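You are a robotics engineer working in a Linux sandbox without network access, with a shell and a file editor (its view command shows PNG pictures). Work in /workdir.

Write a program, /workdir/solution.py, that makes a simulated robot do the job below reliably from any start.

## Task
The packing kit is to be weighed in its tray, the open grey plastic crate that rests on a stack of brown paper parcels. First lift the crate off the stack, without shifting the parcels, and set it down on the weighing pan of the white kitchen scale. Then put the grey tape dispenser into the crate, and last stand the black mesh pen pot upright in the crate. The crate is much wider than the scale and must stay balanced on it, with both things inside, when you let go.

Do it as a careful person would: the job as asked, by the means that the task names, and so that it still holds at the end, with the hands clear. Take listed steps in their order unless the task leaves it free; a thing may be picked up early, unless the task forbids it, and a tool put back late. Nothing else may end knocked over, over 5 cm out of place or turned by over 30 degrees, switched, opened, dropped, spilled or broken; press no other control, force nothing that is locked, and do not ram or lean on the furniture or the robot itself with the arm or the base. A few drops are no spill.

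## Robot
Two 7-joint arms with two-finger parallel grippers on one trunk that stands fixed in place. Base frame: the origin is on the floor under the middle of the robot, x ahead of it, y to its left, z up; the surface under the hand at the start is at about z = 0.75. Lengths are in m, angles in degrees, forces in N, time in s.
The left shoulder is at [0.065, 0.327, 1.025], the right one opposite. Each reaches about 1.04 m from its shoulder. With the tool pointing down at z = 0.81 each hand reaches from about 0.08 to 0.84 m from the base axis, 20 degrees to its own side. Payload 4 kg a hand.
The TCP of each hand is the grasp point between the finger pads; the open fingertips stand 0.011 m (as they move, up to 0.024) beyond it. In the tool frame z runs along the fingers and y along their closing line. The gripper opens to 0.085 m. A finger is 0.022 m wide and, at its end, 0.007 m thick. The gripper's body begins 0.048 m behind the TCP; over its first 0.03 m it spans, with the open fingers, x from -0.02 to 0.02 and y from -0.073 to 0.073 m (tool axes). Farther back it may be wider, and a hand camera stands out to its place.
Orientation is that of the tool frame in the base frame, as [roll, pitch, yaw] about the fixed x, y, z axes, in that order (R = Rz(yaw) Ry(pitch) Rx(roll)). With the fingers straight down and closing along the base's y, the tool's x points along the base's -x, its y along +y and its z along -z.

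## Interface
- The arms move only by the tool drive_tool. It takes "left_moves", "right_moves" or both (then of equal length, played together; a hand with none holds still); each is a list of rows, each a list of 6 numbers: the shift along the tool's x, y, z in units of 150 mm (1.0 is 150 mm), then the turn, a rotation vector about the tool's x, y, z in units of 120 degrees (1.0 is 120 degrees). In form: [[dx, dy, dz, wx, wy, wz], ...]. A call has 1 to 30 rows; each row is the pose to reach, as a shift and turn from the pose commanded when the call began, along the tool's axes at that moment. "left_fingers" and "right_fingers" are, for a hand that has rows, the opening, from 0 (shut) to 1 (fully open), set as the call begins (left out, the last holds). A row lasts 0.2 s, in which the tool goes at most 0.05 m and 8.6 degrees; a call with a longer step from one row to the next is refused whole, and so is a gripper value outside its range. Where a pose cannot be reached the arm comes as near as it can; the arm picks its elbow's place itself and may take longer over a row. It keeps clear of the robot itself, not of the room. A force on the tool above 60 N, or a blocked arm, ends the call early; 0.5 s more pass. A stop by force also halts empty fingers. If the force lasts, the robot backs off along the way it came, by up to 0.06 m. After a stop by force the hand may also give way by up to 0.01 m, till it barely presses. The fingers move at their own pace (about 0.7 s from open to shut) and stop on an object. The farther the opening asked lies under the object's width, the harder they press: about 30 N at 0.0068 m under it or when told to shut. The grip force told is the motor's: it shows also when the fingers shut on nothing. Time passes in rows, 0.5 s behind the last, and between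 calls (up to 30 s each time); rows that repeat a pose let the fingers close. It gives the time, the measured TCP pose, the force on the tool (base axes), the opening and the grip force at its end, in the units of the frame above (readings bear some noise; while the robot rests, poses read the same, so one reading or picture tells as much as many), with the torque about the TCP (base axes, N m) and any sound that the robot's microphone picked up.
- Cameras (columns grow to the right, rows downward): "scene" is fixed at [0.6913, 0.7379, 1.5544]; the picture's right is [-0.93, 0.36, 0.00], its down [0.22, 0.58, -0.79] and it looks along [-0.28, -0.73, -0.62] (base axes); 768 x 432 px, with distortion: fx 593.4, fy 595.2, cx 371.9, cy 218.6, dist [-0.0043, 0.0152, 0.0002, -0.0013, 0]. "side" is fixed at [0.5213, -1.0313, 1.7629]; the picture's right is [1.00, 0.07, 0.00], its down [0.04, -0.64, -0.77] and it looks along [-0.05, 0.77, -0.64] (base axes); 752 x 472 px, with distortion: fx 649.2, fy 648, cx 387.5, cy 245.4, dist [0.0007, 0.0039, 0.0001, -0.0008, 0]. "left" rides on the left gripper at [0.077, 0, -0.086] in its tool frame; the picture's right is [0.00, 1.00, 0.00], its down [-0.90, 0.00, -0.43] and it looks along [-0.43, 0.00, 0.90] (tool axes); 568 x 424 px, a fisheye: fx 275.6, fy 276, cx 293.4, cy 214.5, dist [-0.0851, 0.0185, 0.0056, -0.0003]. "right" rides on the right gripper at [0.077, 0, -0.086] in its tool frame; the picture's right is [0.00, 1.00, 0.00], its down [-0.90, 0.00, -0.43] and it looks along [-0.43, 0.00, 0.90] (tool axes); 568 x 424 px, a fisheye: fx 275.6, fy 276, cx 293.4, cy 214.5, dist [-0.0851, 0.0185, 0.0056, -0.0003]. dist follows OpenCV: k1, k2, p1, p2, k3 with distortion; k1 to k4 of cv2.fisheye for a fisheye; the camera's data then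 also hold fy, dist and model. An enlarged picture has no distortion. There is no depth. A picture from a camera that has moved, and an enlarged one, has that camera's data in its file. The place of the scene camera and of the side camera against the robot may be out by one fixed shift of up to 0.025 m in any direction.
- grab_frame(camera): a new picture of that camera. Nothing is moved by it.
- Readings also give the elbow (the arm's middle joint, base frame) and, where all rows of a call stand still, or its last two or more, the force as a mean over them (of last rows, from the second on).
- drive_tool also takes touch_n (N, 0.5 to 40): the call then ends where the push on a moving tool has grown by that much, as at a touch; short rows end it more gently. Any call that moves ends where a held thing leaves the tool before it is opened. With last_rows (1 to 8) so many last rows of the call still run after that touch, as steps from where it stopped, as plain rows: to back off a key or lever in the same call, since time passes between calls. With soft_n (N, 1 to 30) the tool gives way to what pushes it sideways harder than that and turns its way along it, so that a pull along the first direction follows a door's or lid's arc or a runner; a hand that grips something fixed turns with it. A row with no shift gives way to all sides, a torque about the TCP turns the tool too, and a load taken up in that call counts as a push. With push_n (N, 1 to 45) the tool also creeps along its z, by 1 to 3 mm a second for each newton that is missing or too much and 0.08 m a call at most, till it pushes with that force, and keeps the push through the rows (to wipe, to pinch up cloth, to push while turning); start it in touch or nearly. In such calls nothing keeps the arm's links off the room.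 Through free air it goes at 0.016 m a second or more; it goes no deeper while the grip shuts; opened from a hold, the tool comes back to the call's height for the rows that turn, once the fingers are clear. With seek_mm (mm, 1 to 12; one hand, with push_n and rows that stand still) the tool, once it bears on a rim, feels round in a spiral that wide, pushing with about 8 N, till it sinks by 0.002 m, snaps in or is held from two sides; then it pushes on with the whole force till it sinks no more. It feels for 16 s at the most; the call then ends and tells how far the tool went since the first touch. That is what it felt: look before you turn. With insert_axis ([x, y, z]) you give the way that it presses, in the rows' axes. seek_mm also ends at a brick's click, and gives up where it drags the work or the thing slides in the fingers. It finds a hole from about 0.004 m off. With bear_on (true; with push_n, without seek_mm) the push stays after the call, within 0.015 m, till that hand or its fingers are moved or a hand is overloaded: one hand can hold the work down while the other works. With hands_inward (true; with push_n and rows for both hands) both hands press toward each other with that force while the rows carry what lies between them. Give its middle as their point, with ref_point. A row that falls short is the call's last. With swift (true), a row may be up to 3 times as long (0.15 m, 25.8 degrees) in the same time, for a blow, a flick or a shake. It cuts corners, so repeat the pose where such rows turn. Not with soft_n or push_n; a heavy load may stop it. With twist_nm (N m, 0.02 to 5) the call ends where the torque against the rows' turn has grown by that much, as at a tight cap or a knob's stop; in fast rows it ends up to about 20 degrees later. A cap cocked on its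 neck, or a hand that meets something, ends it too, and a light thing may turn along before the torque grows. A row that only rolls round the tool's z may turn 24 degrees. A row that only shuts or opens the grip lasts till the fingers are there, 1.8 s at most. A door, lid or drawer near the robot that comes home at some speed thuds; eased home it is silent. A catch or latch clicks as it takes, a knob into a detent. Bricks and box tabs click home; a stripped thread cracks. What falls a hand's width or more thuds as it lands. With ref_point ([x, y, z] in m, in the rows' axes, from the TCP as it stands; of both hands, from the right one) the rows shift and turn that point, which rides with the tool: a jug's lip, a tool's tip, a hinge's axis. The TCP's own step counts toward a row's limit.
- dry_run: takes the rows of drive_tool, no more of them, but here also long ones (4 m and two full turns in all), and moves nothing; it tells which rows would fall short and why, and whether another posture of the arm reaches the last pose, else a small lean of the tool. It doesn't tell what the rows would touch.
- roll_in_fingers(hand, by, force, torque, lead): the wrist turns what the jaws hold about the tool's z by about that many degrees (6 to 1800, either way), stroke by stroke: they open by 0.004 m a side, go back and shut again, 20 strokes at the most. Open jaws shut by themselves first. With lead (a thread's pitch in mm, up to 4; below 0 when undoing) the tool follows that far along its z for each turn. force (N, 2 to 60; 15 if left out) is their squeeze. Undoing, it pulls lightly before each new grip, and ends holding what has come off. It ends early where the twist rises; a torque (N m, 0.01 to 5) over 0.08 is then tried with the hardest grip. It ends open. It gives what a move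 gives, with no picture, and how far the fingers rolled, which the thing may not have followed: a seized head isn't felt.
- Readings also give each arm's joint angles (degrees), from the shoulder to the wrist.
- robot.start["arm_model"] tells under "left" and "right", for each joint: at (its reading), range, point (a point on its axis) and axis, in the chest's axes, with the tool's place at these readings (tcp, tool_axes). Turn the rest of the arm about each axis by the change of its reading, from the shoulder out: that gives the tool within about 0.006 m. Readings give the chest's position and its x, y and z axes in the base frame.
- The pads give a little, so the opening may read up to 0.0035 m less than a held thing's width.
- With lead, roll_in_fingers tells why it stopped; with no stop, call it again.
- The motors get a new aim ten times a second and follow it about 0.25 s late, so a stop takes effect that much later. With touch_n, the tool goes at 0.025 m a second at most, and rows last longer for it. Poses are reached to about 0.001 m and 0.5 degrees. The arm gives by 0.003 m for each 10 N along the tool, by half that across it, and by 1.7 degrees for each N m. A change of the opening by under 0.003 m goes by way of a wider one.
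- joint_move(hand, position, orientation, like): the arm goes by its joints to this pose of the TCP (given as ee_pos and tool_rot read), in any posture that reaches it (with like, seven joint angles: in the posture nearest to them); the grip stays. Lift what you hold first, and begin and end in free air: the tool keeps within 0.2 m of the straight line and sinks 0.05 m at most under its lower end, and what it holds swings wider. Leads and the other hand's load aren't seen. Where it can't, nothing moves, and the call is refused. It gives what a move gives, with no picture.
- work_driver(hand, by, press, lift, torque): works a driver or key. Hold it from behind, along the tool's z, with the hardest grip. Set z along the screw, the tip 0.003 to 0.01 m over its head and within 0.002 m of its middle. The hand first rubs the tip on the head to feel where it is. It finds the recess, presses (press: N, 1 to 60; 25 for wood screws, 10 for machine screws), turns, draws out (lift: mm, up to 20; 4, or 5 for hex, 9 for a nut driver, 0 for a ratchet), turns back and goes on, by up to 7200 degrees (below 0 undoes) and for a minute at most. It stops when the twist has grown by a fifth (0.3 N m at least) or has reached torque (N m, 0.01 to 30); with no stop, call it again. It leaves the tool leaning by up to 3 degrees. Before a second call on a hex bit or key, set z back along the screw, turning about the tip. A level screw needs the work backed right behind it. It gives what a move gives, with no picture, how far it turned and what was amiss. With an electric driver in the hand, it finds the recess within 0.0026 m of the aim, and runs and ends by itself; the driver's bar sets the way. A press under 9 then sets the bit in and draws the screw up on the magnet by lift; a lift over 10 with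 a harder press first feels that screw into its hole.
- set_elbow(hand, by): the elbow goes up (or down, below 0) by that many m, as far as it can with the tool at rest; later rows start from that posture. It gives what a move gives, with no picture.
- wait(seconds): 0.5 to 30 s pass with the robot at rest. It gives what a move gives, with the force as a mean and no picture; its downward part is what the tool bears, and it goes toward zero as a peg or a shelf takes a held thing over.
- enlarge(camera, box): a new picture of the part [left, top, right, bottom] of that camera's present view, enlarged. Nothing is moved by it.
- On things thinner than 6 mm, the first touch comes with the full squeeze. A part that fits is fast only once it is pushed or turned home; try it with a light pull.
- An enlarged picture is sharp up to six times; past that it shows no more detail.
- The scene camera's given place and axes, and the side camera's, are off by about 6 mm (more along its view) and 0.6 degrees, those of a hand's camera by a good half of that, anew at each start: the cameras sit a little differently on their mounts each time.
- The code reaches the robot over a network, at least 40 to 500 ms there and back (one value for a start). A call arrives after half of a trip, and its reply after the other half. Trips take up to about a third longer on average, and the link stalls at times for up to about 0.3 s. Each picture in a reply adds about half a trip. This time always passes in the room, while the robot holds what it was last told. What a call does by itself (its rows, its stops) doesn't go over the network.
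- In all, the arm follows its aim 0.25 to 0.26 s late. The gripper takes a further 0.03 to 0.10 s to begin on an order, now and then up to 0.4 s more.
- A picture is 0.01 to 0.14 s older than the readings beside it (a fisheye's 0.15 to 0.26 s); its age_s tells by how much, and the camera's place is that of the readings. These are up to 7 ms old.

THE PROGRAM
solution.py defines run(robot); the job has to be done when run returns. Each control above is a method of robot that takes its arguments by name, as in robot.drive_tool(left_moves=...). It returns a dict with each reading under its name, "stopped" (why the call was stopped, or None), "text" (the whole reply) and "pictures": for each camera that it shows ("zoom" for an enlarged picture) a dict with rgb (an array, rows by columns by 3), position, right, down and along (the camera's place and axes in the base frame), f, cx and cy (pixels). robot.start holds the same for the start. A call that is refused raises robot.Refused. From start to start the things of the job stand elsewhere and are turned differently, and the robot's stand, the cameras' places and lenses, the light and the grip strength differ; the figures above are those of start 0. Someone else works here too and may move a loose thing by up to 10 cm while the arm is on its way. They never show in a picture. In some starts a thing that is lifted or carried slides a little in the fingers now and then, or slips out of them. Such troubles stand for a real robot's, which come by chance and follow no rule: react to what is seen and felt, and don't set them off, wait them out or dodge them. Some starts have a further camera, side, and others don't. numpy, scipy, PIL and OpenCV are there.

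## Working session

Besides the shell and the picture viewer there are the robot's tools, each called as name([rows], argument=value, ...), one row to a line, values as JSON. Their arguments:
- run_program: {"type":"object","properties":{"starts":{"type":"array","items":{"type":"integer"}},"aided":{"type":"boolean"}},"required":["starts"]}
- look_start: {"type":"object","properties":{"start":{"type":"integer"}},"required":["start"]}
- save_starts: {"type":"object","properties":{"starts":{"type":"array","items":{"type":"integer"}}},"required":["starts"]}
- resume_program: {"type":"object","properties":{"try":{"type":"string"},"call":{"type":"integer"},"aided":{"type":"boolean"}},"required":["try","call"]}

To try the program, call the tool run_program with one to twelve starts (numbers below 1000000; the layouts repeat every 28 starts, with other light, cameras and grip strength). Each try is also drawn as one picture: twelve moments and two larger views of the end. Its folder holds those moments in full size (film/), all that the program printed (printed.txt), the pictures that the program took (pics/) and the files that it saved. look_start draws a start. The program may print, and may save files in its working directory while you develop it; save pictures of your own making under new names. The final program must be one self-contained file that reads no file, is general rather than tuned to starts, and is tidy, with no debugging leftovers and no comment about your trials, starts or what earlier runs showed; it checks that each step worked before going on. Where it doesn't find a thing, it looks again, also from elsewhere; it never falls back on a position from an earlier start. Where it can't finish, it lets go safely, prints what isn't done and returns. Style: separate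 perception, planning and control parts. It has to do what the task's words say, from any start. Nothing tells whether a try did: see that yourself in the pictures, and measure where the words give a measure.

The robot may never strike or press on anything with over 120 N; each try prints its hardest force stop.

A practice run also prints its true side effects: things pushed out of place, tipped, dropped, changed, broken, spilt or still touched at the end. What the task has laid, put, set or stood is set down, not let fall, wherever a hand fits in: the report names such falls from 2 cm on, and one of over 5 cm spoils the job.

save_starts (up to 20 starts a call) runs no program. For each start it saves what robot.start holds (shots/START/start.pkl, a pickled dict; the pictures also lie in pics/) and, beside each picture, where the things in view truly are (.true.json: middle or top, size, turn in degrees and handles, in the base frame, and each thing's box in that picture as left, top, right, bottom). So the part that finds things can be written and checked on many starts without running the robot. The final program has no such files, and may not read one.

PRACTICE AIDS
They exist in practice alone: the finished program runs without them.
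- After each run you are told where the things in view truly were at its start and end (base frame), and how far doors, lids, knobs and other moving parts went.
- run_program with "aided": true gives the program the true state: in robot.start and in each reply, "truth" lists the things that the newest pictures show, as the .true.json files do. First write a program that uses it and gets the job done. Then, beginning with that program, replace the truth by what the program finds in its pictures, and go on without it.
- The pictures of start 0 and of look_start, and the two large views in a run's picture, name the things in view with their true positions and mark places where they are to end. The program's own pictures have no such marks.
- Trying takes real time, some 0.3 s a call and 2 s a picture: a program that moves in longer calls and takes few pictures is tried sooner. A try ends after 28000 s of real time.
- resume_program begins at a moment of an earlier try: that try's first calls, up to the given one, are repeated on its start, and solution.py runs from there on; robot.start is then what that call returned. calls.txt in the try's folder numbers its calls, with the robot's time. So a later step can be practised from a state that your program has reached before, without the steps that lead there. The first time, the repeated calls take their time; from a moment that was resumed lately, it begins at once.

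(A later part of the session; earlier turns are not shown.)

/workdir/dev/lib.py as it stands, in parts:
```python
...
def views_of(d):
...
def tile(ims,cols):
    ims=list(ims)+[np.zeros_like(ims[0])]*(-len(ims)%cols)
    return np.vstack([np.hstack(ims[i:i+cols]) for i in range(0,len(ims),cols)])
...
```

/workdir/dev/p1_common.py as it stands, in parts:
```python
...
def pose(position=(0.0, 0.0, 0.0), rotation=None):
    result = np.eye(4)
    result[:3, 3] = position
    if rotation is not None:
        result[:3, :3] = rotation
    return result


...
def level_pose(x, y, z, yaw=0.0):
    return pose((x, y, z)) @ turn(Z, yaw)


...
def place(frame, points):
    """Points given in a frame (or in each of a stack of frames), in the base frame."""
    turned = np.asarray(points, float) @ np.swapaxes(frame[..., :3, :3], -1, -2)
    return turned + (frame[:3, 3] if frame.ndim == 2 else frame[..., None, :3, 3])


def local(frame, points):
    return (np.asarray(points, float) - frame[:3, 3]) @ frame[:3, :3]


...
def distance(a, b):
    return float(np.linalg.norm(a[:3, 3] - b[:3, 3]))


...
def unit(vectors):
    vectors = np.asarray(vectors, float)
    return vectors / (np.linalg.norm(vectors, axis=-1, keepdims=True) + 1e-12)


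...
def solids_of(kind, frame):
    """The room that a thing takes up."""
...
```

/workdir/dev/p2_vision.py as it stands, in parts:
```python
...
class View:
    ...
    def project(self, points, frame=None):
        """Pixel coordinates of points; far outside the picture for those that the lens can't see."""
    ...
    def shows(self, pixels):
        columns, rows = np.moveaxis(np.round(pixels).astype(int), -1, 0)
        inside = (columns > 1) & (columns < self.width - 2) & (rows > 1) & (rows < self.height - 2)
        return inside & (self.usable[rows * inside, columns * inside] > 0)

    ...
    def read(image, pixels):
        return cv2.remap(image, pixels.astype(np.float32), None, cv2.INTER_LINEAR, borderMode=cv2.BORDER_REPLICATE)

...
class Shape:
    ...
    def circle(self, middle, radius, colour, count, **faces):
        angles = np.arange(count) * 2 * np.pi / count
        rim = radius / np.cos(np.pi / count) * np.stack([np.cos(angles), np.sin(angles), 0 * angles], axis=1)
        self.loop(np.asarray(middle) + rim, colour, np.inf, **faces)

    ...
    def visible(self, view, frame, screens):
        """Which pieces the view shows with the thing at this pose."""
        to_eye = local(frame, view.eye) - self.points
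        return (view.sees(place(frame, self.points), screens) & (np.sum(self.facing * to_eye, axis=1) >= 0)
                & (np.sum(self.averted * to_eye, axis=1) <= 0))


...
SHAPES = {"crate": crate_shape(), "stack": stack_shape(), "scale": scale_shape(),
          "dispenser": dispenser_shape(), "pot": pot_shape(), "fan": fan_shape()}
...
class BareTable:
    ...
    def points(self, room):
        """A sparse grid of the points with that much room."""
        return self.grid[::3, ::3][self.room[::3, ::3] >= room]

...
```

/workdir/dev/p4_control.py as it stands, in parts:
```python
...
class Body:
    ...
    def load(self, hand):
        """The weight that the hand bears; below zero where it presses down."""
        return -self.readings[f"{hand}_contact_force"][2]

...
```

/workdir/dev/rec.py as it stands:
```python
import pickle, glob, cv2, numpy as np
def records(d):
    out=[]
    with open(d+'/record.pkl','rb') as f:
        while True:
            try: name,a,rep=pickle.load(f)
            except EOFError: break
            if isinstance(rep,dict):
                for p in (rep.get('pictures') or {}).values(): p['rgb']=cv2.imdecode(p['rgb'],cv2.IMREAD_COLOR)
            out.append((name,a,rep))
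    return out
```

```bash
cd /workdir; for s in 13 23; do echo == $s; grep -E "crate|MOUNTS|!|THINGS" runs/009_start$s/log.txt | grep -v "track <view .* [0-9]\?> " | cut -c1-220 | sed -n '5,45p'; done
```

```text
== 13
[  0    0.0]   spot_in crate -> True 3.7s
[  6   14.8]  MOUNTS {'left': ([-1.4, 3.6, -1.7], [-0.01, 0.1, -0.16]), 'right': ([4.8, 6.1, -0.1], [0.1, -0.16, -0.04])}
[  6   14.8] THINGS {'crate': '(0.5100,0.2504,0.8600 y0.1 t0.0)', 'scale': '(0.5398,-0.1485,0.7500 y0.1 t0.0)', 'stack': '(0.5067,0.2515,0.7500 y0.5 t0.0)', 'fan': '(0.9299,-0.1378,0.7500 y-0.2 t0.0)', 'dispenser': '(0.4
[  6   14.8] move_crate 
[  8   14.8]  take crate
[ 11   52.5]    track <view left 11> crate -> <crate (0.5114,0.2502,0.8598 y0.1 t0.2) 0.95/0.71> 
[ 11   52.5]    recognise <view left 11> crate 0.1300 -> <crate (0.5115,0.2500,0.8596 y0.1 t0.0) 0.95/0.71> 1.1s
[ 11   52.5]   confirm <view left 11> crate -> 0.0014 1.3s
[ 13   58.2]   check_still_there crate left
[ 15   60.4]  bring_crate (0.6118,-0.1483,0.7680 y8.0 t0.0)
[ 17   62.6]       TRUE delivery crate [0.51, 0.249, 0.948] -90.0 0
[ 17   62.6]    track <view right 17> crate -> <crate (0.5110,0.2518,0.8897 y0.2 t0.7) 0.92/0.57> 
[ 17   62.6]   confirm <view right 17> crate -> 0.0031 
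[ 19   66.6]       TRUE delivery crate [0.561, 0.048, 0.95] -86.0 1
[ 19   66.6]    track <view right 19> crate -> <crate (0.5633,0.0506,0.8915 y4.3 t0.7) 0.91/0.56> 
[ 19   66.6]   confirm <view right 19> crate -> 0.0017 
[ 21   70.0]       TRUE delivery crate [0.61, -0.152, 0.946] -82.0 1
[ 21   70.0]    track <view right 21> crate -> <crate (0.6121,-0.1487,0.8870 y7.7 t0.3) 0.87/0.54> 
[ 21   70.0]   confirm <view right 21> crate -> 0.0003 
[ 23   74.6]   ! stopped in row 12 (right hand): the force on the tool changed by as much as was asked; the []
[ 24   76.6]  set_down  RAISED Setback("the crate didn't come to rest where it should")
[ 24   76.6]  bring_crate (0.5114,0.2502,0.8598 y0.1 t0.2)
[ 27   88.6]   ! stopped in row 23 (left hand): the force on the tool changed by as much as was asked; the  []
[ 35   99.9] move_crate  RAISED Setback("the crate didn't come to rest where it should")
[ 35   99.9] move_crate 
[ 36   99.9]   ! left hand would fall short: row 10, 11, 12 (row 10: the arm would meet the other arm; short by 0.027 m and 0.0 degrees; no clear posture reaches the last pose from here; it does with the tool turned by [
[ 38   99.9]  take crate
[ 41  104.6]       TRUE delivery crate [0.509, 0.245, 0.92] -90.0 0
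[ 41  104.6]    track <view left 41> crate -> <crate (0.5102,0.2453,0.8594 y-0.2 t0.3) 0.92/0.66> 
[ 41  104.6]    recognise <view left 41> crate 0.1300 -> <crate (0.5043,0.2449,0.8586 y179.7 t0.0) 0.94/0.67> 1.2s
[ 41  104.6]   confirm <view left 41> crate -> 0.0055 1.3s
[ 43  110.5]   check_still_there crate left
[ 45  112.7]  bring_crate (0.6118,-0.1483,0.7680 y8.0 t0.0)
[ 47  114.8]       TRUE delivery crate [0.51, 0.245, 0.949] -90.0 0
[ 47  114.8]    track <view right 47> crate -> <crate (0.5113,0.2476,0.8892 y0.2 t0.5) 0.92/0.57> 
[ 47  114.8]   confirm <view right 47> crate -> 0.0034 
[ 49  118.8]       TRUE delivery crate [0.56, 0.047, 0.951] -86.0 0
[ 49  118.8]    track <view right 49> crate -> <crate (0.5613,0.0494,0.8915 y3.8 t0.6) 0.89/0.55> 
[ 49  118.8]   confirm <view right 49> crate -> 0.0009 
[ 51  122.2]       TRUE delivery crate [0.609, -0.154, 0.946] -83.0 1
[ 51  122.2]    track <view right 51> crate -> <crate (0.6109,-0.1506,0.8865 y7.3 t0.3) 0.87/0.54> 
== 23
[  0    0.0]   spot_in crate -> True 3.3s
[ 45   96.2]   track <view left 11> crate -> <crate (0.4575,0.3023,0.8629 y0.2 t0.1) 0.93/0.52> 
[ 45   96.2]   track <view left 14> crate -> <crate (0.4608,0.3025,0.8623 y0.3 t0.4) 0.93/0.56> 
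[ 45   96.2]   track <view left 17> crate -> <crate (0.4628,0.3010,0.8602 y0.7 t1.4) 0.70/0.57> 
[ 45   96.2]   track <view left 20> crate -> <crate (0.4622,0.2984,0.8612 y0.3 t0.3) 0.92/0.79> 
[ 45   96.2]   track <view left 23> crate -> <crate (0.4619,0.2987,0.8617 y0.3 t0.1) 0.94/0.83> 
[ 45   96.2]   track <view left 27> crate -> <crate (0.4563,0.2994,0.8612 y0.1 t0.5) 0.89/0.55> 
[ 45   96.2]   track <view left 30> crate -> <crate (0.4559,0.2987,0.8609 y0.1 t0.4) 0.94/0.84> 
[ 45   96.2]   track <view left 33> crate -> <crate (0.4562,0.2990,0.8595 y0.1 t0.4) 0.90/0.77> 
[ 45   96.2]   track <view left 36> crate -> <crate (0.4605,0.3030,0.8625 y0.4 t0.2) 0.94/0.81> 
[ 45   96.2]   track <view left 39> crate -> <crate (0.4614,0.2985,0.8618 y0.4 t0.5) 0.77/0.58> 
[ 45   96.2]   track <view right 42> crate -> None 
[ 45   96.2]   track <view left 45> crate -> <crate (0.4608,0.3030,0.8615 y0.2 t0.3) 0.93/0.78> 
[ 45   96.2]   track <view left 11> crate -> <crate (0.4598,0.3008,0.8610 y-0.0 t0.2) 0.93/0.52> 
[ 45   96.2]   track <view left 14> crate -> <crate (0.4593,0.3005,0.8603 y-0.0 t0.1) 0.93/0.56> 
[ 45   96.2]   track <view left 17> crate -> <crate (0.4608,0.3015,0.8575 y0.4 t1.2) 0.70/0.57> 
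[ 45   96.2]   track <view left 20> crate -> <crate (0.4592,0.3005,0.8601 y0.0 t0.3) 0.92/0.79> 
[ 45   96.2]   track <view left 23> crate -> <crate (0.4594,0.3007,0.8598 y0.0 t0.2) 0.94/0.83> 
[ 45   96.2]   track <view left 27> crate -> <crate (0.4594,0.3006,0.8603 y-0.1 t0.2) 0.89/0.55> 
[ 45   96.2]   track <view left 30> crate -> <crate (0.4592,0.3006,0.8599 y-0.0 t0.3) 0.94/0.84> 
[ 45   96.2]   track <view left 33> crate -> <crate (0.4596,0.3007,0.8594 y0.0 t0.1) 0.90/0.77> 
[ 45   96.2]   track <view left 36> crate -> <crate (0.4593,0.3004,0.8605 y0.0 t0.1) 0.93/0.81> 
[ 45   96.2]   track <view left 39> crate -> <crate (0.4597,0.3004,0.8592 y0.1 t0.8) 0.77/0.58> 
[ 45   96.2]   track <view right 42> crate -> None 
[ 45   96.2]   track <view left 45> crate -> <crate (0.4589,0.3003,0.8601 y-0.0 t0.2) 0.93/0.78> 
[ 45   96.2]  MOUNTS {'left': ([2.5, -1.4, 0.6], [0.31, -0.17, 0.2]), 'right': ([-0.7, 5.3, 5.9], [0.43, -0.0, 0.07])}
[ 45   96.2] THINGS {'crate': '(0.4593,0.3006,0.8600 y-0.0 t0.0)', 'scale': '(0.4880,-0.1024,0.7500 y-0.2 t0.0)', 'stack': '(0.4578,0.2980,0.7500 y0.3 t0.0)', 'fan': '(0.8801,-0.0905,0.7500 y8.6 t0.0)', 'dispenser': '(0.
[ 45   96.2] move_crate 
[ 47   96.2]  take crate
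[ 50  136.8]    track <view left 50> crate -> <crate (0.4595,0.3007,0.8599 y0.0 t0.1) 0.89/0.61> 
[ 50  136.8]    recognise <view left 50> crate 0.1300 -> <crate (0.4595,0.3009,0.8600 y0.0 t0.0) 0.89/0.61> 1.0s
[ 50  136.8]   confirm <view left 50> crate -> 0.0003 1.1s
[ 52  143.3]   check_still_there crate left
[ 54  146.2]  bring_crate (0.5600,-0.1026,0.7680 y8.0 t0.0)
[ 56  148.6]       TRUE delivery crate [0.46, 0.302, 0.949] -90.0 0
[ 56  148.6]    track <view right 56> crate -> <crate (0.4602,0.3001,0.8924 y-0.2 t0.6) 0.91/0.53> 
[ 56  148.6]   confirm <view right 56> crate -> 0.0047 
[ 58  152.8]       TRUE delivery crate [0.51, 0.102, 0.944] -86.0 1
[ 58  152.8]    track <view right 58> crate -> <crate (0.5096,0.1018,0.8875 y4.0 t0.9) 0.90/0.54> 
[ 58  152.8]   confirm <view right 58> crate -> 0.0019 
[ 60  157.0]       TRUE delivery crate [0.561, -0.102, 0.947] -82.0 1
```

```bash
cd /workdir; cat > dev/calls.py <<'EOF'
import sys
exec(open('/workdir/dev/rec.py').read())
R=records('/workdir/runs/'+sys.argv[1]); hands=sys.argv[4:] or ('left','right')
for n in range(int(sys.argv[2]),min(len(R),int(sys.argv[3])+1)):
    name,a,r=R[n]
    if isinstance(r,dict) and 'left_ee_pos' in r:
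        print(n,name,[(k,len(v) if isinstance(v,list) else v) for k,v in a.items()],(r['stopped'] or '')[:40])
        for h in hands: print('    ',h[0],r[h+'_ee_pos'],r[h+'_tool_rot'],'F',r[h+'_contact_force'],'T',r[h+'_ft_torque'],r[h+'_width'])
EOF
python3 dev/calls.py 009_start13 20 28; grep -n -E "stopped|RAISED" runs/009_start23/log.txt | cut -c1-160 | head -8; python3 dev/calls.py 009_start23 61 63
```

```text
20 drive_tool [('left_moves', 11), ('right_moves', 11)] 
     l [0.5865, 0.0216, 1.0028] [179.4, 10.8, -172.4] F [0.1, 2.3, -2.9] T [-0.31, 0.04, -0.1] 0.0098
     r [0.6323, -0.3255, 1.0026] [179.7, 11.1, -172.3] F [1.5, -2.5, -5.0] T [-0.17, -0.14, 0.04] 0.01
22 drive_tool [('left_moves', 3), ('right_moves', 3)] 
     l [0.5849, 0.0214, 1.0071] [179.2, 10.8, -172.2] F [-0.3, 1.1, -2.1] T [-0.33, 0.27, 0.06] 0.0098
     r [0.6325, -0.3252, 1.0049] [179.4, 11.1, -172.1] F [0.4, -0.3, -5.5] T [-0.22, -0.31, -0.19] 0.01
23 drive_tool [('left_moves', 28), ('right_moves', 28), ('touch_n', 3.0)] stopped in row 12 (right hand): the forc
     l [0.585, 0.0221, 0.9599] [179.0, 10.9, -172.6] F [0.0, -1.7, -3.8] T [0.02, 0.03, -0.07] 0.0098
     r [0.6308, -0.325, 0.9556] [179.1, 11.2, -172.5] F [0.1, 1.4, -3.8] T [0.07, 0.04, -0.1] 0.01
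24 drive_tool [('left_moves', 7), ('right_moves', 7)] 
     l [0.5843, 0.0216, 1.0067] [179.3, 10.9, -172.0] F [-0.8, -0.7, -2.1] T [-0.44, 0.12, -0.18] 0.0098
     r [0.6332, -0.3249, 1.0051] [179.5, 11.2, -171.9] F [0.4, 1.5, -6.2] T [-0.06, -0.17, -0.18] 0.01
25 drive_tool [('left_moves', 8), ('right_moves', 8)] 
     l [0.5847, 0.0211, 1.0362] [179.5, 10.8, -172.0] F [-0.6, 0.5, -4.1] T [-0.38, 0.12, -0.28] 0.0098
     r [0.6329, -0.3254, 1.0362] [179.8, 11.0, -171.9] F [2.1, 1.3, -4.7] T [0.11, -0.15, -0.28] 0.01
26 drive_tool [('left_moves', 20), ('right_moves', 20)] 
     l [0.5047, 0.4205, 1.0414] [178.7, 11.4, 179.8] F [-2.2, -2.3, -3.9] T [-0.22, -0.13, -0.27] 0.0098
     r [0.5046, 0.0708, 1.035] [179.1, 11.0, 179.9] F [1.1, 1.8, -4.8] T [-0.01, 0.16, -0.21] 0.01
27 drive_tool [('left_moves', 28), ('right_moves', 28), ('touch_n', 3.0)] stopped in row 23 (left hand): the force
     l [0.5071, 0.4219, 0.9789] [179.5, 11.2, -179.9] F [-1.3, -1.5, -3.9] T [-0.01, -0.22, -0.1] 0.0098
     r [0.5076, 0.0718, 0.9779] [179.6, 11.1, -179.8] F [0.8, 2.4, -3.3] T [0.07, 0.19, -0.24] 0.01
28 wait [('seconds', 0.5)] 
     l [0.508, 0.4214, 0.9792] [179.5, 11.2, 180.0] F [-2.3, -3.8, -4.2] T [-0.14, -0.14, -0.26] 0.0098
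     r [0.5074, 0.0715, 0.9774] [179.5, 11.2, -179.9] F [1.7, 4.6, -3.8] T [-0.09, 0.26, -0.28] 0.01
279:[ 62  161.2]   ! stopped in row 6 (right hand): the force on the tool changed by as much as was asked; the  []
280:[ 63  162.8]  set_down  RAISED Setback("the crate didn't come to rest where it should")
283:[ 66  174.8]   ! stopped in row 20 (right hand): the force on the tool changed by as much as was asked; the []
285:[ 73  186.9] move_crate  RAISED Setback("the crate didn't come to rest where it should")
318:[ 90  221.4]   ! stopped in row 28 (left hand): the force on the tool changed by as much as was asked; the  []
319:[ 91  224.4]  set_down  RAISED Setback("the crate didn't come to rest where it should")
322:[ 94  233.8]   ! stopped in row 6 (left hand): the force on the tool changed by as much as was asked; the c []
323:[ 95  235.4]  set_down  RAISED Setback("the crate didn't come to rest where it should")
61 drive_tool [('left_moves', 3), ('right_moves', 3)] 
     l [0.5349, 0.0725, 1.0034] [-179.0, -9.4, -172.2] F [0.7, -1.0, -4.6] T [0.37, 0.08, 0.18] 0.0101
     r [0.5806, -0.2746, 1.0114] [-179.3, 10.5, -172.0] F [-0.6, 0.7, -2.5] T [0.14, -0.02, -0.04] 0.0103
62 drive_tool [('left_moves', 28), ('right_moves', 28), ('touch_n', 3.0)] stopped in row 6 (right hand): the force
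     l [0.535, 0.0718, 0.9818] [-178.9, -9.4, -172.4] F [-1.1, 1.6, -5.2] T [0.29, 0.1, 0.08] 0.0101
     r [0.5799, -0.2754, 0.9908] [-179.1, 10.5, -172.0] F [0.5, -2.1, -3.5] T [0.04, -0.02, -0.22] 0.0103
63 drive_tool [('left_moves', 4), ('right_moves', 4)] 
     l [0.5338, 0.073, 1.0028] [-179.0, -9.2, -172.1] F [-0.2, 1.4, -6.6] T [0.46, 0.01, 0.18] 0.0101
     r [0.5809, -0.2738, 1.0107] [-179.2, 10.7, -171.7] F [-0.1, -1.2, -2.1] T [0.24, 0.09, -0.13] 0.0103
```

```bash
cd /workdir; python3 - <<'EOF'
import pickle,numpy as np
for i in range(40):
    s=pickle.load(open(f'shots/{i}/start.pkl','rb'))
    if i<28: print(i,*[f"{h[0]} {np.round(s[h+'_ee_pos'],2).tolist()} {np.round(s[h+'_joint angles']).astype(int).tolist()}".replace(', ',',') for h in('left','right')])
m=s['arm_model']
for h in('left','right'):
    print(h,np.round(m[h]['at'],1).tolist(),np.round(m[h]['axis'],2).tolist(),np.round(m[h]['point'],3).tolist())
EOF
```

```text
0 l [0.39,0.25,1.14] [119,-19,82,88,19,95,144] r [0.37,-0.08,1.18] [38,11,0,69,0,100,142]
1 l [0.4,0.23,1.11] [-35,14,-65,87,12,87,150] r [0.44,-0.12,1.11] [9,19,-29,75,9,88,143]
2 l [0.41,0.2,1.16] [4,9,-19,76,3,95,157] r [0.45,-0.1,1.13] [18,20,-20,68,7,93,144]
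3 l [0.46,0.29,1.1] [54,20,70,84,-18,89,-165] r [0.45,-0.08,1.09] [23,22,-16,72,6,87,142]
4 l [0.38,0.26,1.12] [120,-26,76,93,25,94,136] r [0.44,-0.12,1.1] [10,20,-28,76,9,87,143]
5 l [0.37,0.27,1.18] [3,1,-8,82,0,97,169] r [0.44,-0.12,1.12] [10,19,-28,72,9,91,144]
6 l [0.4,0.22,1.17] [-9,8,-31,76,4,98,158] r [0.44,-0.13,1.11] [4,18,-33,75,10,89,144]
7 l [0.4,0.22,1.15] [-18,9,-43,80,6,94,156] r [0.44,-0.14,1.12] [4,18,-33,75,10,90,144]
8 l [0.44,0.32,1.12] [128,-44,69,84,44,108,131] r [0.44,-0.14,1.13] [5,18,-32,72,9,93,144]
9 l [0.33,0.18,1.19] [27,0,-2,80,0,100,152] r [0.36,-0.12,1.17] [32,8,-4,76,1,96,144]
10 l [0.4,0.23,1.18] [-32,12,-63,74,11,100,152] r [0.44,-0.12,1.1] [10,20,-28,75,9,88,143]
11 l [0.44,0.14,1.12] [1,18,-37,74,11,90,143] r [0.35,-0.14,1.17] [33,5,0,77,0,97,146]
12 l [0.42,0.18,1.13] [-20,20,-62,78,17,92,140] r [0.35,-0.15,1.16] [12,5,-23,81,2,95,146]
13 l [0.43,0.15,1.12] [7,15,-25,77,6,90,149] r [0.44,-0.14,1.13] [5,18,-32,73,10,92,144]
14 l [0.4,0.24,1.15] [-17,7,-37,82,4,93,160] r [0.42,-0.19,1.09] [-22,18,-59,86,15,84,143]
15 l [0.43,0.17,1.15] [-3,15,-36,74,9,94,148] r [0.42,-0.18,1.1] [-12,16,-46,84,11,85,146]
16 l [0.41,0.2,1.17] [3,10,-20,74,3,97,157] r [0.42,-0.18,1.16] [-1,14,-32,73,7,96,150]
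17 l [0.41,0.2,1.09] [-8,11,-34,88,6,82,153] r [0.36,-0.1,1.15] [32,9,-6,78,1,93,142]
18 l [0.39,0.25,1.17] [-47,15,-80,79,15,98,149] r [0.45,-0.07,1.1] [24,23,-16,69,6,89,142]
19 l [0.41,0.22,1.12] [-8,9,-31,86,4,87,157] r [0.35,-0.13,1.16] [34,6,0,78,0,96,146]
20 l [0.39,0.24,1.13] [-46,27,-95,85,27,97,133] r [0.43,-0.18,1.09] [-9,16,-43,84,11,84,146]
21 l [0.34,0.17,1.18] [18,2,-12,81,0,98,150] r [0.36,-0.09,1.18] [37,10,-1,70,0,99,142]
22 l [0.41,0.22,1.09] [-38,28,-87,89,28,89,132] r [0.42,-0.19,1.1] [-23,18,-60,84,15,87,143]
23 l [0.39,0.24,1.15] [-42,16,-77,81,16,95,147] r [0.36,-0.11,1.16] [36,9,-1,76,0,95,143]
24 l [0.4,0.23,1.14] [-2,6,-21,84,2,90,161] r [0.45,-0.1,1.11] [15,20,-24,72,8,89,143]
25 l [0.42,0.19,1.16] [0,11,-27,74,5,96,154] r [0.45,-0.1,1.12] [16,21,-22,70,8,91,143]
26 l [0.43,0.34,1.11] [-56,23,-80,85,22,91,157] r [0.45,-0.11,1.12] [11,20,-27,71,9,91,143]
27 l [0.34,0.16,1.18] [24,3,-8,78,0,99,148] r [0.44,-0.15,1.11] [2,17,-34,77,9,89,145]
left [11.8, 5.3, -23.8, 81.0, 2.1, 94.2, 144.7] [[0.0, 0.0, -1.0], [0.2, 0.98, 0.0], [0.09, -0.02, 1.0], [0.58, 0.81, -0.04], [0.81, -0.58, 0.07], [0.58, 0.82, -0.0], [-0.0, 0.0, -1.0]] [[0.06, 0.33, -0.128], [0.061, 0.335, 0.0], [0.081, 0.338, 0.21], [0.097, 0.328, 0.419], [0.262, 0.203, 0.435], [0.349, 0.142, 0.442], [0.348, 0.142, 0.275]]
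right [-31.3, 17.6, -68.6, 82.5, 16.3, 90.9, 143.8] [[0.0, 0.0, 1.0], [0.52, 0.85, 0.0], [-0.26, 0.16, -0.95], [-0.57, 0.77, 0.28], [-0.81, -0.59, -0.02], [-0.59, 0.81, 0.0], [-0.0, -0.0, 1.0]] [[0.06, -0.33, -0.128], [0.057, -0.335, 0.0], [0.108, -0.373, 0.201], [0.159, -0.401, 0.403], [0.324, -0.273, 0.408], [0.409, -0.211, 0.41], [0.409, -0.21, 0.242]]
```

```bash
cd /workdir; python3 - <<'EOF'
exec(open('/workdir/dev/rec.py').read())
for d in ('008_start12','009_start4','009_start21'):
    R=records('runs/'+d); last={}
    print(d)
    for h in('left','right'):
        J=np.array([r[h+'_joint angles'] for n,a,r in R if isinstance(r,dict) and h+'_joint angles' in r])
        print(h,J.min(0).round().tolist(),J.max(0).round().tolist())
R=records('runs/008_start12')
for n,(name,a,r) in enumerate(R):
    if name=='drive_tool':
        for h in('left','right'):
            if len(a.get(h+'_moves',[]))>9 and not a.get('touch_n'): print(n,h[0],np.round(r[h+'_ee_pos'],2).tolist(),np.round(r[h+'_tool_rot']).tolist(),np.round(r[h+'_joint angles']).astype(int).tolist())
EOF
```

```text
008_start12
left [-78.0, -11.0, -66.0, 60.0, -4.0, 33.0, -77.0] [56.0, 58.0, 39.0, 95.0, 35.0, 93.0, 174.0]
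right [-49.0, -18.0, -49.0, 58.0, -20.0, 33.0, 59.0] [39.0, 44.0, -2.0, 110.0, 32.0, 95.0, 168.0]
009_start4
left [33.0, -57.0, 53.0, 48.0, -41.0, 76.0, 71.0] [176.0, 38.0, 146.0, 97.0, 55.0, 107.0, 175.0]
right [-176.0, -72.0, -123.0, 45.0, -147.0, -33.0, -11.0] [39.0, 82.0, 26.0, 128.0, 98.0, 118.0, 170.0]
009_start21
left [-74.0, -8.0, -64.0, 52.0, -10.0, 19.0, 29.0] [18.0, 58.0, 24.0, 101.0, 38.0, 98.0, 176.0]
right [-29.0, -9.0, -37.0, 48.0, -18.0, 48.0, 40.0] [46.0, 50.0, 32.0, 106.0, 27.0, 99.0, 175.0]
2 r [0.4, -0.13, 1.08] [167.0, -7.0, 91.0] [12, 2, -18, 100, 1, 63, 59]
5 l [0.45, 0.29, 1.14] [-180.0, 0.0, -90.0] [-23, 14, -39, 76, 9, 92, 75]
10 l [0.47, 0.47, 1.02] [-180.0, -10.0, 180.0] [-48, 36, -56, 77, 28, 92, 174]
10 r [0.45, 0.12, 1.03] [180.0, 10.0, 180.0] [39, 40, -34, 58, 31, 83, 112]
18 l [0.49, 0.26, 1.01] [180.0, -10.0, -174.0] [-26, 39, -61, 80, 28, 88, 139]
18 r [0.53, -0.09, 1.01] [180.0, 11.0, -174.0] [6, 30, -39, 83, 26, 66, 138]
20 l [0.52, 0.07, 1.0] [180.0, -9.0, -168.0] [4, 47, -54, 60, 28, 93, 119]
20 r [0.59, -0.27, 1.0] [180.0, 11.0, -168.0] [-21, 31, -42, 82, 23, 64, 168]
31 l [0.28, 0.48, 1.15] [180.0, -0.0, -120.0] [-78, -7, -37, 92, -4, 93, 162]
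33 r [0.39, -0.1, 0.98] [-180.0, 0.0, 180.0] [3, 22, -44, 99, 17, 65, 128]
37 r [0.41, -0.57, 0.86] [180.0, -0.0, 139.0] [-49, 31, -20, 106, 14, 45, 161]
43 r [0.5, -0.21, 0.95] [180.0, 0.0, 136.0] [-4, 28, -28, 93, 14, 63, 108]
56 r [0.28, -0.48, 1.15] [-180.0, -0.0, 120.0] [-40, -6, -5, 94, 0, 93, 155]
59 l [0.77, 0.15, 0.91] [180.0, -30.0, -30.0] [-2, 49, -24, 69, 14, 37, 11]
65 l [0.53, -0.05, 1.0] [-180.0, -30.0, -0.0] [50, 30, 1, 84, 30, 50, -66]
73 l [0.28, 0.48, 1.15] [-180.0, 0.0, -120.0] [14, -11, 39, 95, 7, 93, 145]
75 r [0.31, -0.14, 1.08] [165.0, -1.0, 120.0] [-32, -18, -49, 110, -20, 69, 108]
79 r [0.28, -0.48, 1.15] [-180.0, -0.0, 120.0] [-36, -6, -2, 93, 0, 93, 155]
```

```bash
cd /workdir; for s in 1 22; do echo == $s; grep -E "crate|scale|MOUNTS|!|THINGS" runs/009_start$s/log.txt | awk '/inspect/{f=1} /plan_berth/{p=$0} f' | head -0; n=$(grep -n "inspect" runs/009_start$s/log.txt | head -1 | cut -d: -f1); grep -E "MOUNTS|THINGS" runs/009_start$s/log.txt | head -2 | cut -c1-160;  tail -n +$((n-12)) runs/009_start$s/log.txt | grep -E "crate|scale|!|THINGS" | head -26 | cut -c1-175; done
```

```text
== 1
[  6   15.4]  MOUNTS {'left': ([5.6, -0.1, -6.1], [-0.17, -0.32, 0.13]), 'right': ([2.3, 7.5, -1.1], [0.24, 0.19, -0.15])}
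[  6   15.4] THINGS {'crate': '(0.4590,0.3007,0.8600 y0.1 t0.0)', 'scale': '(0.4893,-0.1014,0.7500 y0.3 t0.0)', 'stack': '(0.4553,0.2987,0.7500 y0.7 t0.0)', 'fa
[ 39  122.1]       TRUE delivery crate [0.51, 0.102, 0.949] -86.0 0
[ 39  122.1]    track <view right 39> crate -> <crate (0.5116,0.1006,0.8902 y4.4 t0.7) 0.90/0.54> 
[ 39  122.1]   confirm <view right 39> crate -> 0.0005 
[ 41  125.6]       TRUE delivery crate [0.559, -0.098, 0.95] -83.0 1
[ 41  125.6]    track <view right 41> crate -> <crate (0.5612,-0.0990,0.8910 y7.8 t0.1) 0.86/0.51> 
[ 41  125.6]   confirm <view right 41> crate -> 0.0010 
[ 44  135.2]   ! stopped in row 7 (left hand): the force on the tool changed by as much as was asked; the c []
[ 58  157.4]        TRUE delivery crate [0.557, -0.098, 0.828] -83.0 0
[ 58  157.4]    track <view right 58> crate -> <crate (0.5592,-0.0988,0.7669 y7.9 t0.9) 0.76/0.34> 
[ 58  157.4]    recognise <view right 58> crate 0.1300 -> None 1.0s
[ 58  157.4]   confirm <view right 58> crate -> 0.0029 1.1s
[ 58  157.4]    track <view right 58> scale -> <scale (0.4916,-0.1009,0.7500 y0.6 t0.0) 0.97/0.39> 
[ 58  157.4]    recognise <view right 58> scale 0.1300 -> None 
[ 58  157.4]   confirm <view right 58> scale -> 0.0024 
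[ 58  157.4]  THINGS {'crate': '(0.5592,-0.0988,0.7669 y7.9 t0.9)', 'scale': '(0.4893,-0.1014,0.7500 y0.3 t0.0)', 'stack': '(0.4553,0.2987,0.7500 y0.7 t0.0)', 'fan': '(0.8775,
[ 70  192.6]    ! stopped in row 8 (right hand): the force on the tool changed by as much as was asked; the  []
[ 79  204.5]       TRUE delivery crate [0.559, -0.098, 0.828] -83.0 0
[ 98  261.3]    ! stopped in row 8 (left hand): the force on the tool changed by as much as was asked; the c []
[110  285.5]   track <view right 110> crate -> <crate (0.5631,-0.0964,0.7594 y7.2 t0.6) 0.79/0.38> 
[110  285.5]   recognise <view right 110> crate 0.1300 -> <crate (0.5576,-0.0971,0.7609 y-172.9 t0.0) 0.79/0.41> 
[110  285.5]  confirm <view right 110> crate -> 0.0097 
[110  285.5]   track <view right 110> scale -> <scale (0.4900,-0.1013,0.7500 y0.6 t0.0) 0.97/0.39> 
[110  285.5]   recognise <view right 110> scale 0.1300 -> None 
[110  285.5]  confirm <view right 110> scale -> 0.0008 
[110  285.5] THINGS {'crate': '(0.5631,-0.0964,0.7594 y7.2 t0.6)', 'scale': '(0.4893,-0.1014,0.7500 y0.3 t0.0)', 'stack': '(0.4553,0.2987,0.7500 y0.7 t0.0)', 'fan': '(0.8775,-
[110  285.5] move_crate 
== 22
[  6   16.5]  MOUNTS {'left': ([0.3, 3.8, -4.1], [-0.16, 0.55, -0.16]), 'right': ([-3.2, 4.5, 3.5], [0.72, 0.54, -0.38])}
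[  6   16.5] THINGS {'crate': '(0.4599,0.2498,0.8600 y0.2 t0.0)', 'scale': '(0.4904,-0.1510,0.7500 y0.4 t0.0)', 'stack': '(0.4560,0.2492,0.7500 y0.7 t0.0)', 'fa
[ 40  118.1]       TRUE delivery crate [0.51, 0.05, 0.95] -86.0 0
[ 40  118.1]    track <view right 40> crate -> <crate (0.5134,0.0497,0.8912 y4.3 t0.4) 0.93/0.54> 
[ 40  118.1]   confirm <view right 40> crate -> 0.0008 
[ 42  122.0]       TRUE delivery crate [0.559, -0.148, 0.948] -82.0 1
[ 42  122.0]    track <view right 42> crate -> <crate (0.5627,-0.1481,0.8897 y8.0 t0.3) 0.89/0.52> 
[ 42  122.0]   confirm <view right 42> crate -> 0.0010 
[ 45  132.2]   ! stopped in row 6 (left hand): the force on the tool changed by as much as was asked; the c []
[ 58  154.7]        TRUE delivery crate [0.557, -0.148, 0.828] -83.0 0
[ 58  154.7]    track <view right 58> crate -> <crate (0.5607,-0.1483,0.7668 y7.9 t0.8) 0.80/0.35> 
[ 58  154.7]    recognise <view right 58> crate 0.1300 -> None 1.2s
[ 58  154.7]   confirm <view right 58> crate -> 0.0028 1.3s
[ 58  154.7]    track <view right 58> scale -> <scale (0.4927,-0.1503,0.7500 y0.7 t0.0) 0.98/0.40> 
[ 58  154.7]    recognise <view right 58> scale 0.1300 -> None 
[ 58  154.7]   confirm <view right 58> scale -> 0.0025 
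[ 58  154.7]  THINGS {'crate': '(0.5607,-0.1483,0.7668 y7.9 t0.8)', 'scale': '(0.4904,-0.1510,0.7500 y0.4 t0.0)', 'stack': '(0.4560,0.2492,0.7500 y0.7 t0.0)', 'fan': '(0.8789,
[ 69  188.9]    ! stopped in row 8 (right hand): the force on the tool changed by as much as was asked; the  []
[ 98  263.7]    ! stopped in row 8 (left hand): the force on the tool changed by as much as was asked; the c []
[107  281.8]   track <view right 107> crate -> <crate (0.5594,-0.1485,0.7635 y7.8 t1.4) 0.76/0.38> 
[107  281.8]   recognise <view right 107> crate 0.1300 -> <crate (0.5530,-0.1489,0.7658 y-172.2 t0.0) 0.82/0.42> 
[107  281.8]  confirm <view right 107> crate -> 0.1477 1.1s
[107  281.8]   track <view right 107> scale -> <scale (0.4911,-0.1504,0.7500 y0.5 t0.0) 0.98/0.32> 
[107  281.8]   recognise <view right 107> scale 0.1300 -> None 
[107  281.8]  confirm <view right 107> scale -> 0.0010 
[110  288.1] move_crate 
[112  288.1]  take crate
[115  298.4]    track <view left 115> crate -> <crate (0.5512,-0.1491,0.7684 y-172.5 t0.3) 0.84/0.38> 
```

```bash
cd /workdir; cat >> dev/lib.py <<'EOF'

import re
def true_frames(t):
    out={}
    if 'delivery crate' in t: c=t['delivery crate']; out['crate']=level_pose(*c['centre'][:2],c['centre'][2]-0.06,c['yaw']+90)
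    if 'kitchen scale pan' in t: p=t['kitchen scale pan']['top']; out['scale']=level_pose(p[0]-0.018,p[1],0.75)
    if 'tape dispenser' in t and not t['tape dispenser']['tilt']: c=t['tape dispenser']; out['dispenser']=level_pose(*c['centre'][:2],c['centre'][2]-0.036,c['yaw'])
    if 'pen pot' in t and not t['pen pot']['tilt']: c=t['pen pot']; out['pot']=level_pose(*c['centre'][:2],c['centre'][2]-0.049)
    return out
def run_views(d,calibrated=True):
    d='/workdir/runs/'+d; V=views_of(d)
    line=[l for l in open(d+'/log.txt') if 'MOUNTS' in l][0]; M=eval(line[line.index('{'):])
    known={}
    for v in V:
        t,r=M[v.hand]; v.mount=pose(np.array(t)/1000,Rotation.from_rotvec(r,degrees=True).as_matrix())
        if calibrated: v.frame=v.stated@v.mount
        v.true=true_frames(v.truth); known.update(v.true); v.known=dict(known)
    return V
def overlay(view,kind,frame,k=2,screens=(),which='fitted'):
    im=cv2.resize(view.picture['rgb'][...,::-1].copy(),None,fx=k,fy=k,interpolation=cv2.INTER_CUBIC)
    im=(255*(im/255.)**0.7).astype(np.uint8)
    sh=SHAPES[kind]; vis=sh.visible(view,frame,list(screens))&getattr(sh,which)
    for p in view.project(place(frame,sh.points[vis])): cv2.circle(im,tuple(np.round((p+0.5)*k-0.5).astype(int)),1,(0,0,255),-1)
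    return im
EOF
python3 - <<'EOF'
exec(open('/workdir/dev/lib.py').read())
V=run_views('009_start22')
print([(v.call,v.hand) for v in V][:20])
ims=[]
for c in (6,107):
    v=[v for v in V if v.call==c][0]; f=v.known['crate']
    ims.append(overlay(v,'crate',f,2,solids_of('crate',f)[1:])[:760,100:1000])
cv2.imwrite('dev/s1.png',np.hstack(ims))
EOF
```

```text
[(0, 'right'), (0, 'left'), (3, 'right'), (6, 'left'), (11, 'right'), (14, 'right'), (26, 'right'), (32, 'left'), (35, 'left'), (38, 'right'), (40, 'right'), (42, 'right'), (58, 'right'), (61, 'right'), (64, 'right'), (77, 'right'), (81, 'right'), (84, 'right'), (90, 'left'), (93, 'left')]
```

View /workdir/dev/s1.png

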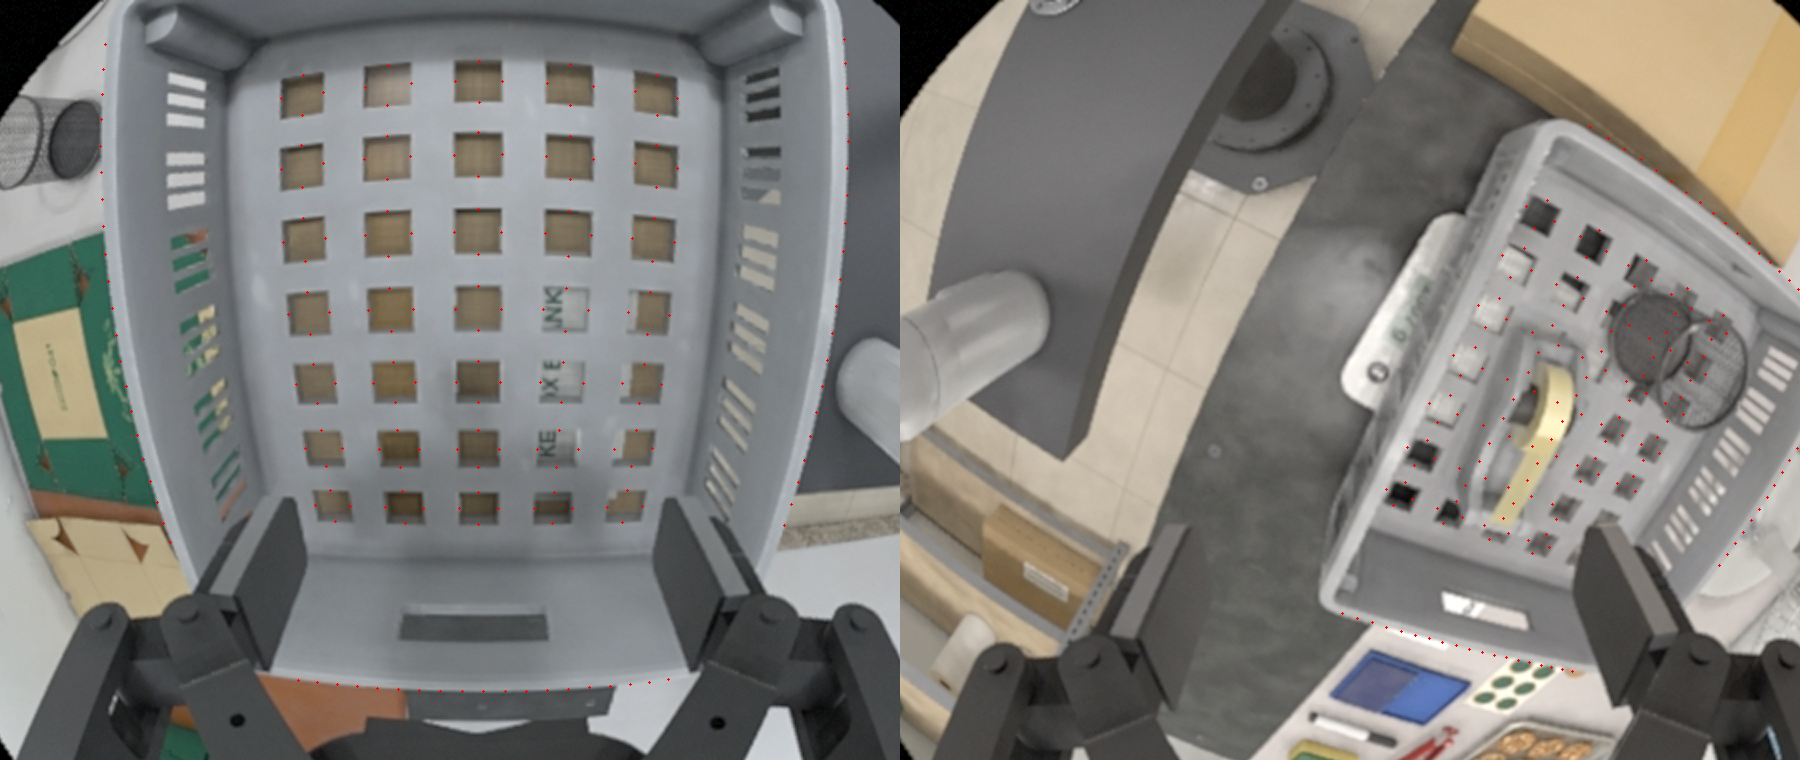

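```bash
cd /workdir; cat >> dev/lib.py <<'EOF'

def crop(view,kind,frame,size=300,dots=True,screens=(),which='fitted',span=0.11):
    """A rectified close view, centred on the thing."""
    mid=place(frame,[(0,0,0.04)])[0]; z=unit(mid-view.eye); x=unit(np.cross(view.frame[:3,1],z)); y=np.cross(z,x)
    t=np.linspace(-span,span,size); P=mid+t[None,:,None]*x+t[:,None,None]*y
    im=cv2.remap(view.picture['rgb'][...,::-1].copy(),view.project(P).astype(np.float32),None,cv2.INTER_CUBIC)
    im=(255*(im/255.)**0.7).astype(np.uint8)
    if dots:
        sh=SHAPES[kind]; vis=sh.visible(view,frame,list(screens))&getattr(sh,which)
        pts=sh.silhouette(local(frame,view.eye)) if hasattr(sh,'silhouette') else sh.points
        d=place(frame,pts[vis])-view.eye; D=np.linalg.norm(mid-view.eye); uv=np.stack([d@x,d@y],1)/(d@z)[:,None]*D
        for p in (uv+span)/(2*span)*(size-1): cv2.circle(im,tuple(np.round(p).astype(int)),1,(0,0,255),-1)
    return im
RUNS=[p.split('/')[-2] for p in sorted(glob.glob('/workdir/runs/*/log.txt')) if 'TRUE' in open(p).read()]
EOF
python3 - <<'EOF'
exec(open('/workdir/dev/lib.py').read())
ims=[]
for d in ('009_start13','009_start23','009_start22','009_start21'):
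    V=run_views(d); n=0
    seen=[]
    for v in V:
        f=v.true.get('dispenser')
        if f is None or distance(v.frame,f)>0.3 or not v.shows(v.project(f[:3,3][None]+0.06*Z))[0]: continue
        if any(distance(v.frame,s)<0.03 for s in seen): continue
        seen.append(v.frame); im=crop(v,'dispenser',f,360); cv2.putText(im,f'{d[4:]} {v.call}',(3,12),0,0.45,(0,255,255),1); ims.append(im); n+=1
        if n==4: break
cv2.imwrite('dev/s1.png',tile(ims[:15],5))
EOF
```

```text
(no output)
```

View /workdir/dev/s1.png

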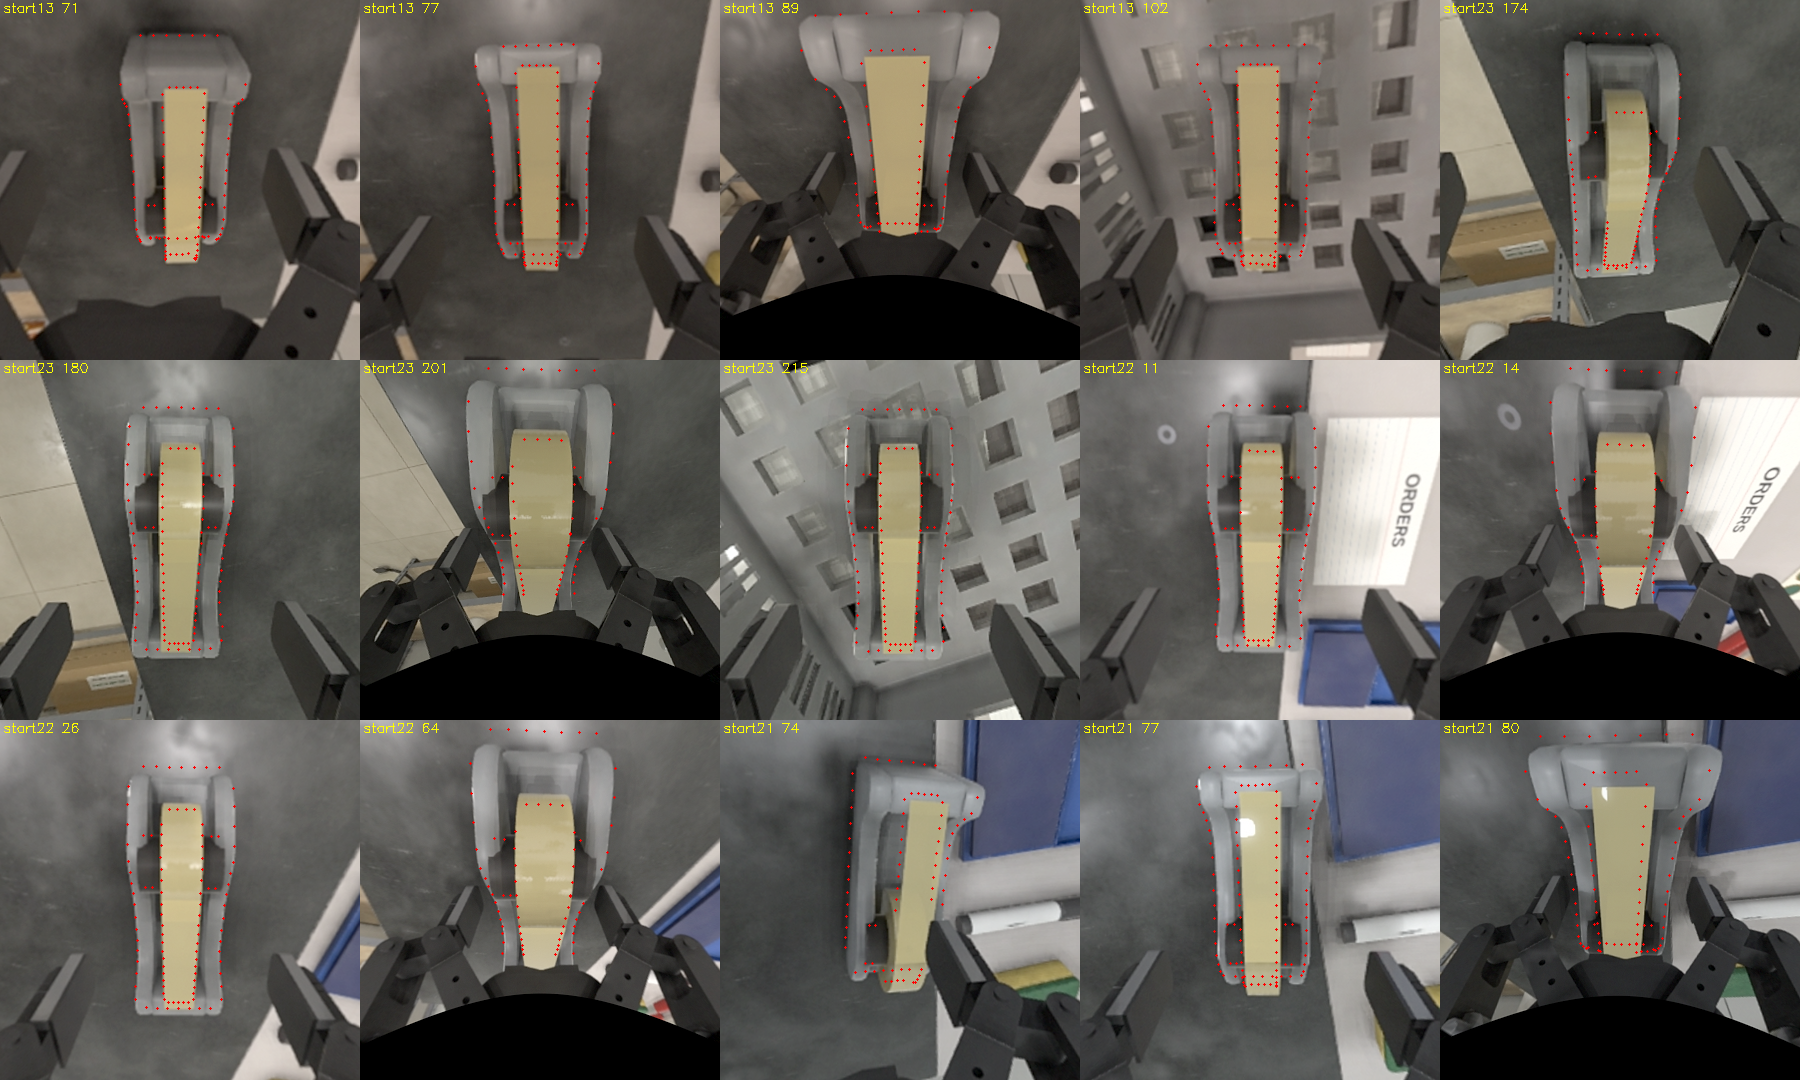

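```bash
cd /workdir; python3 - <<'EOF'
exec(open('/workdir/dev/lib.py').read())
ims=[]
for d,m in (('009_start4',7),('009_start23',4),('009_start1',4)):
    V=run_views(d); n=0
    seen=[]
    for v in V:
        f=v.true.get('pot')
        if f is None or distance(v.frame,f)>0.42 or not v.shows(v.project(f[:3,3][None]+0.06*Z))[0] or v.call<7: continue
        if any(distance(v.frame,s)<0.03 for s in seen): continue
        seen.append(v.frame); im=crop(v,'pot',f,360,span=0.085); cv2.putText(im,f'{d[4:]} {v.call}',(3,12),0,0.45,(0,255,255),1); ims.append(im); n+=1
        if n==m: break
cv2.imwrite('dev/s1.png',tile(ims[:15],5))
EOF
for s in 14 21; do grep -n -B3 -A8 "left the tool" runs/009_start$s/log.txt | grep -E "left the tool|TRUE|bring|set_down" | cut -c1-150; done
```

```text
123-[ 42  117.0]   bring_thing (0.5211,-0.1334,0.7792 y105.0 t0.0)
124:[ 43  119.6]    ! stopped in row 10 (right hand): the held thing left the tool; the commanded pose is now th []
125-[ 43  119.6]   bring_thing  RAISED Slip('the held thing slipped out of the fingers')
147-[ 55  141.1]   bring_thing (0.5211,-0.1334,0.7792 y105.0 t0.0)
148:[ 56  146.2]    ! stopped in row 22 (right hand): the held thing left the tool; the commanded pose is now th ['heard: thud']
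149-[ 56  146.2]   bring_thing  RAISED Slip('the held thing slipped out of the fingers')
104:[ 31  111.9]   ! stopped in row 12 (right hand): the held thing left the tool; the commanded pose is now th []
105-[ 31  111.9]  bring_crate  RAISED Slip('the held thing slipped out of the fingers')
```

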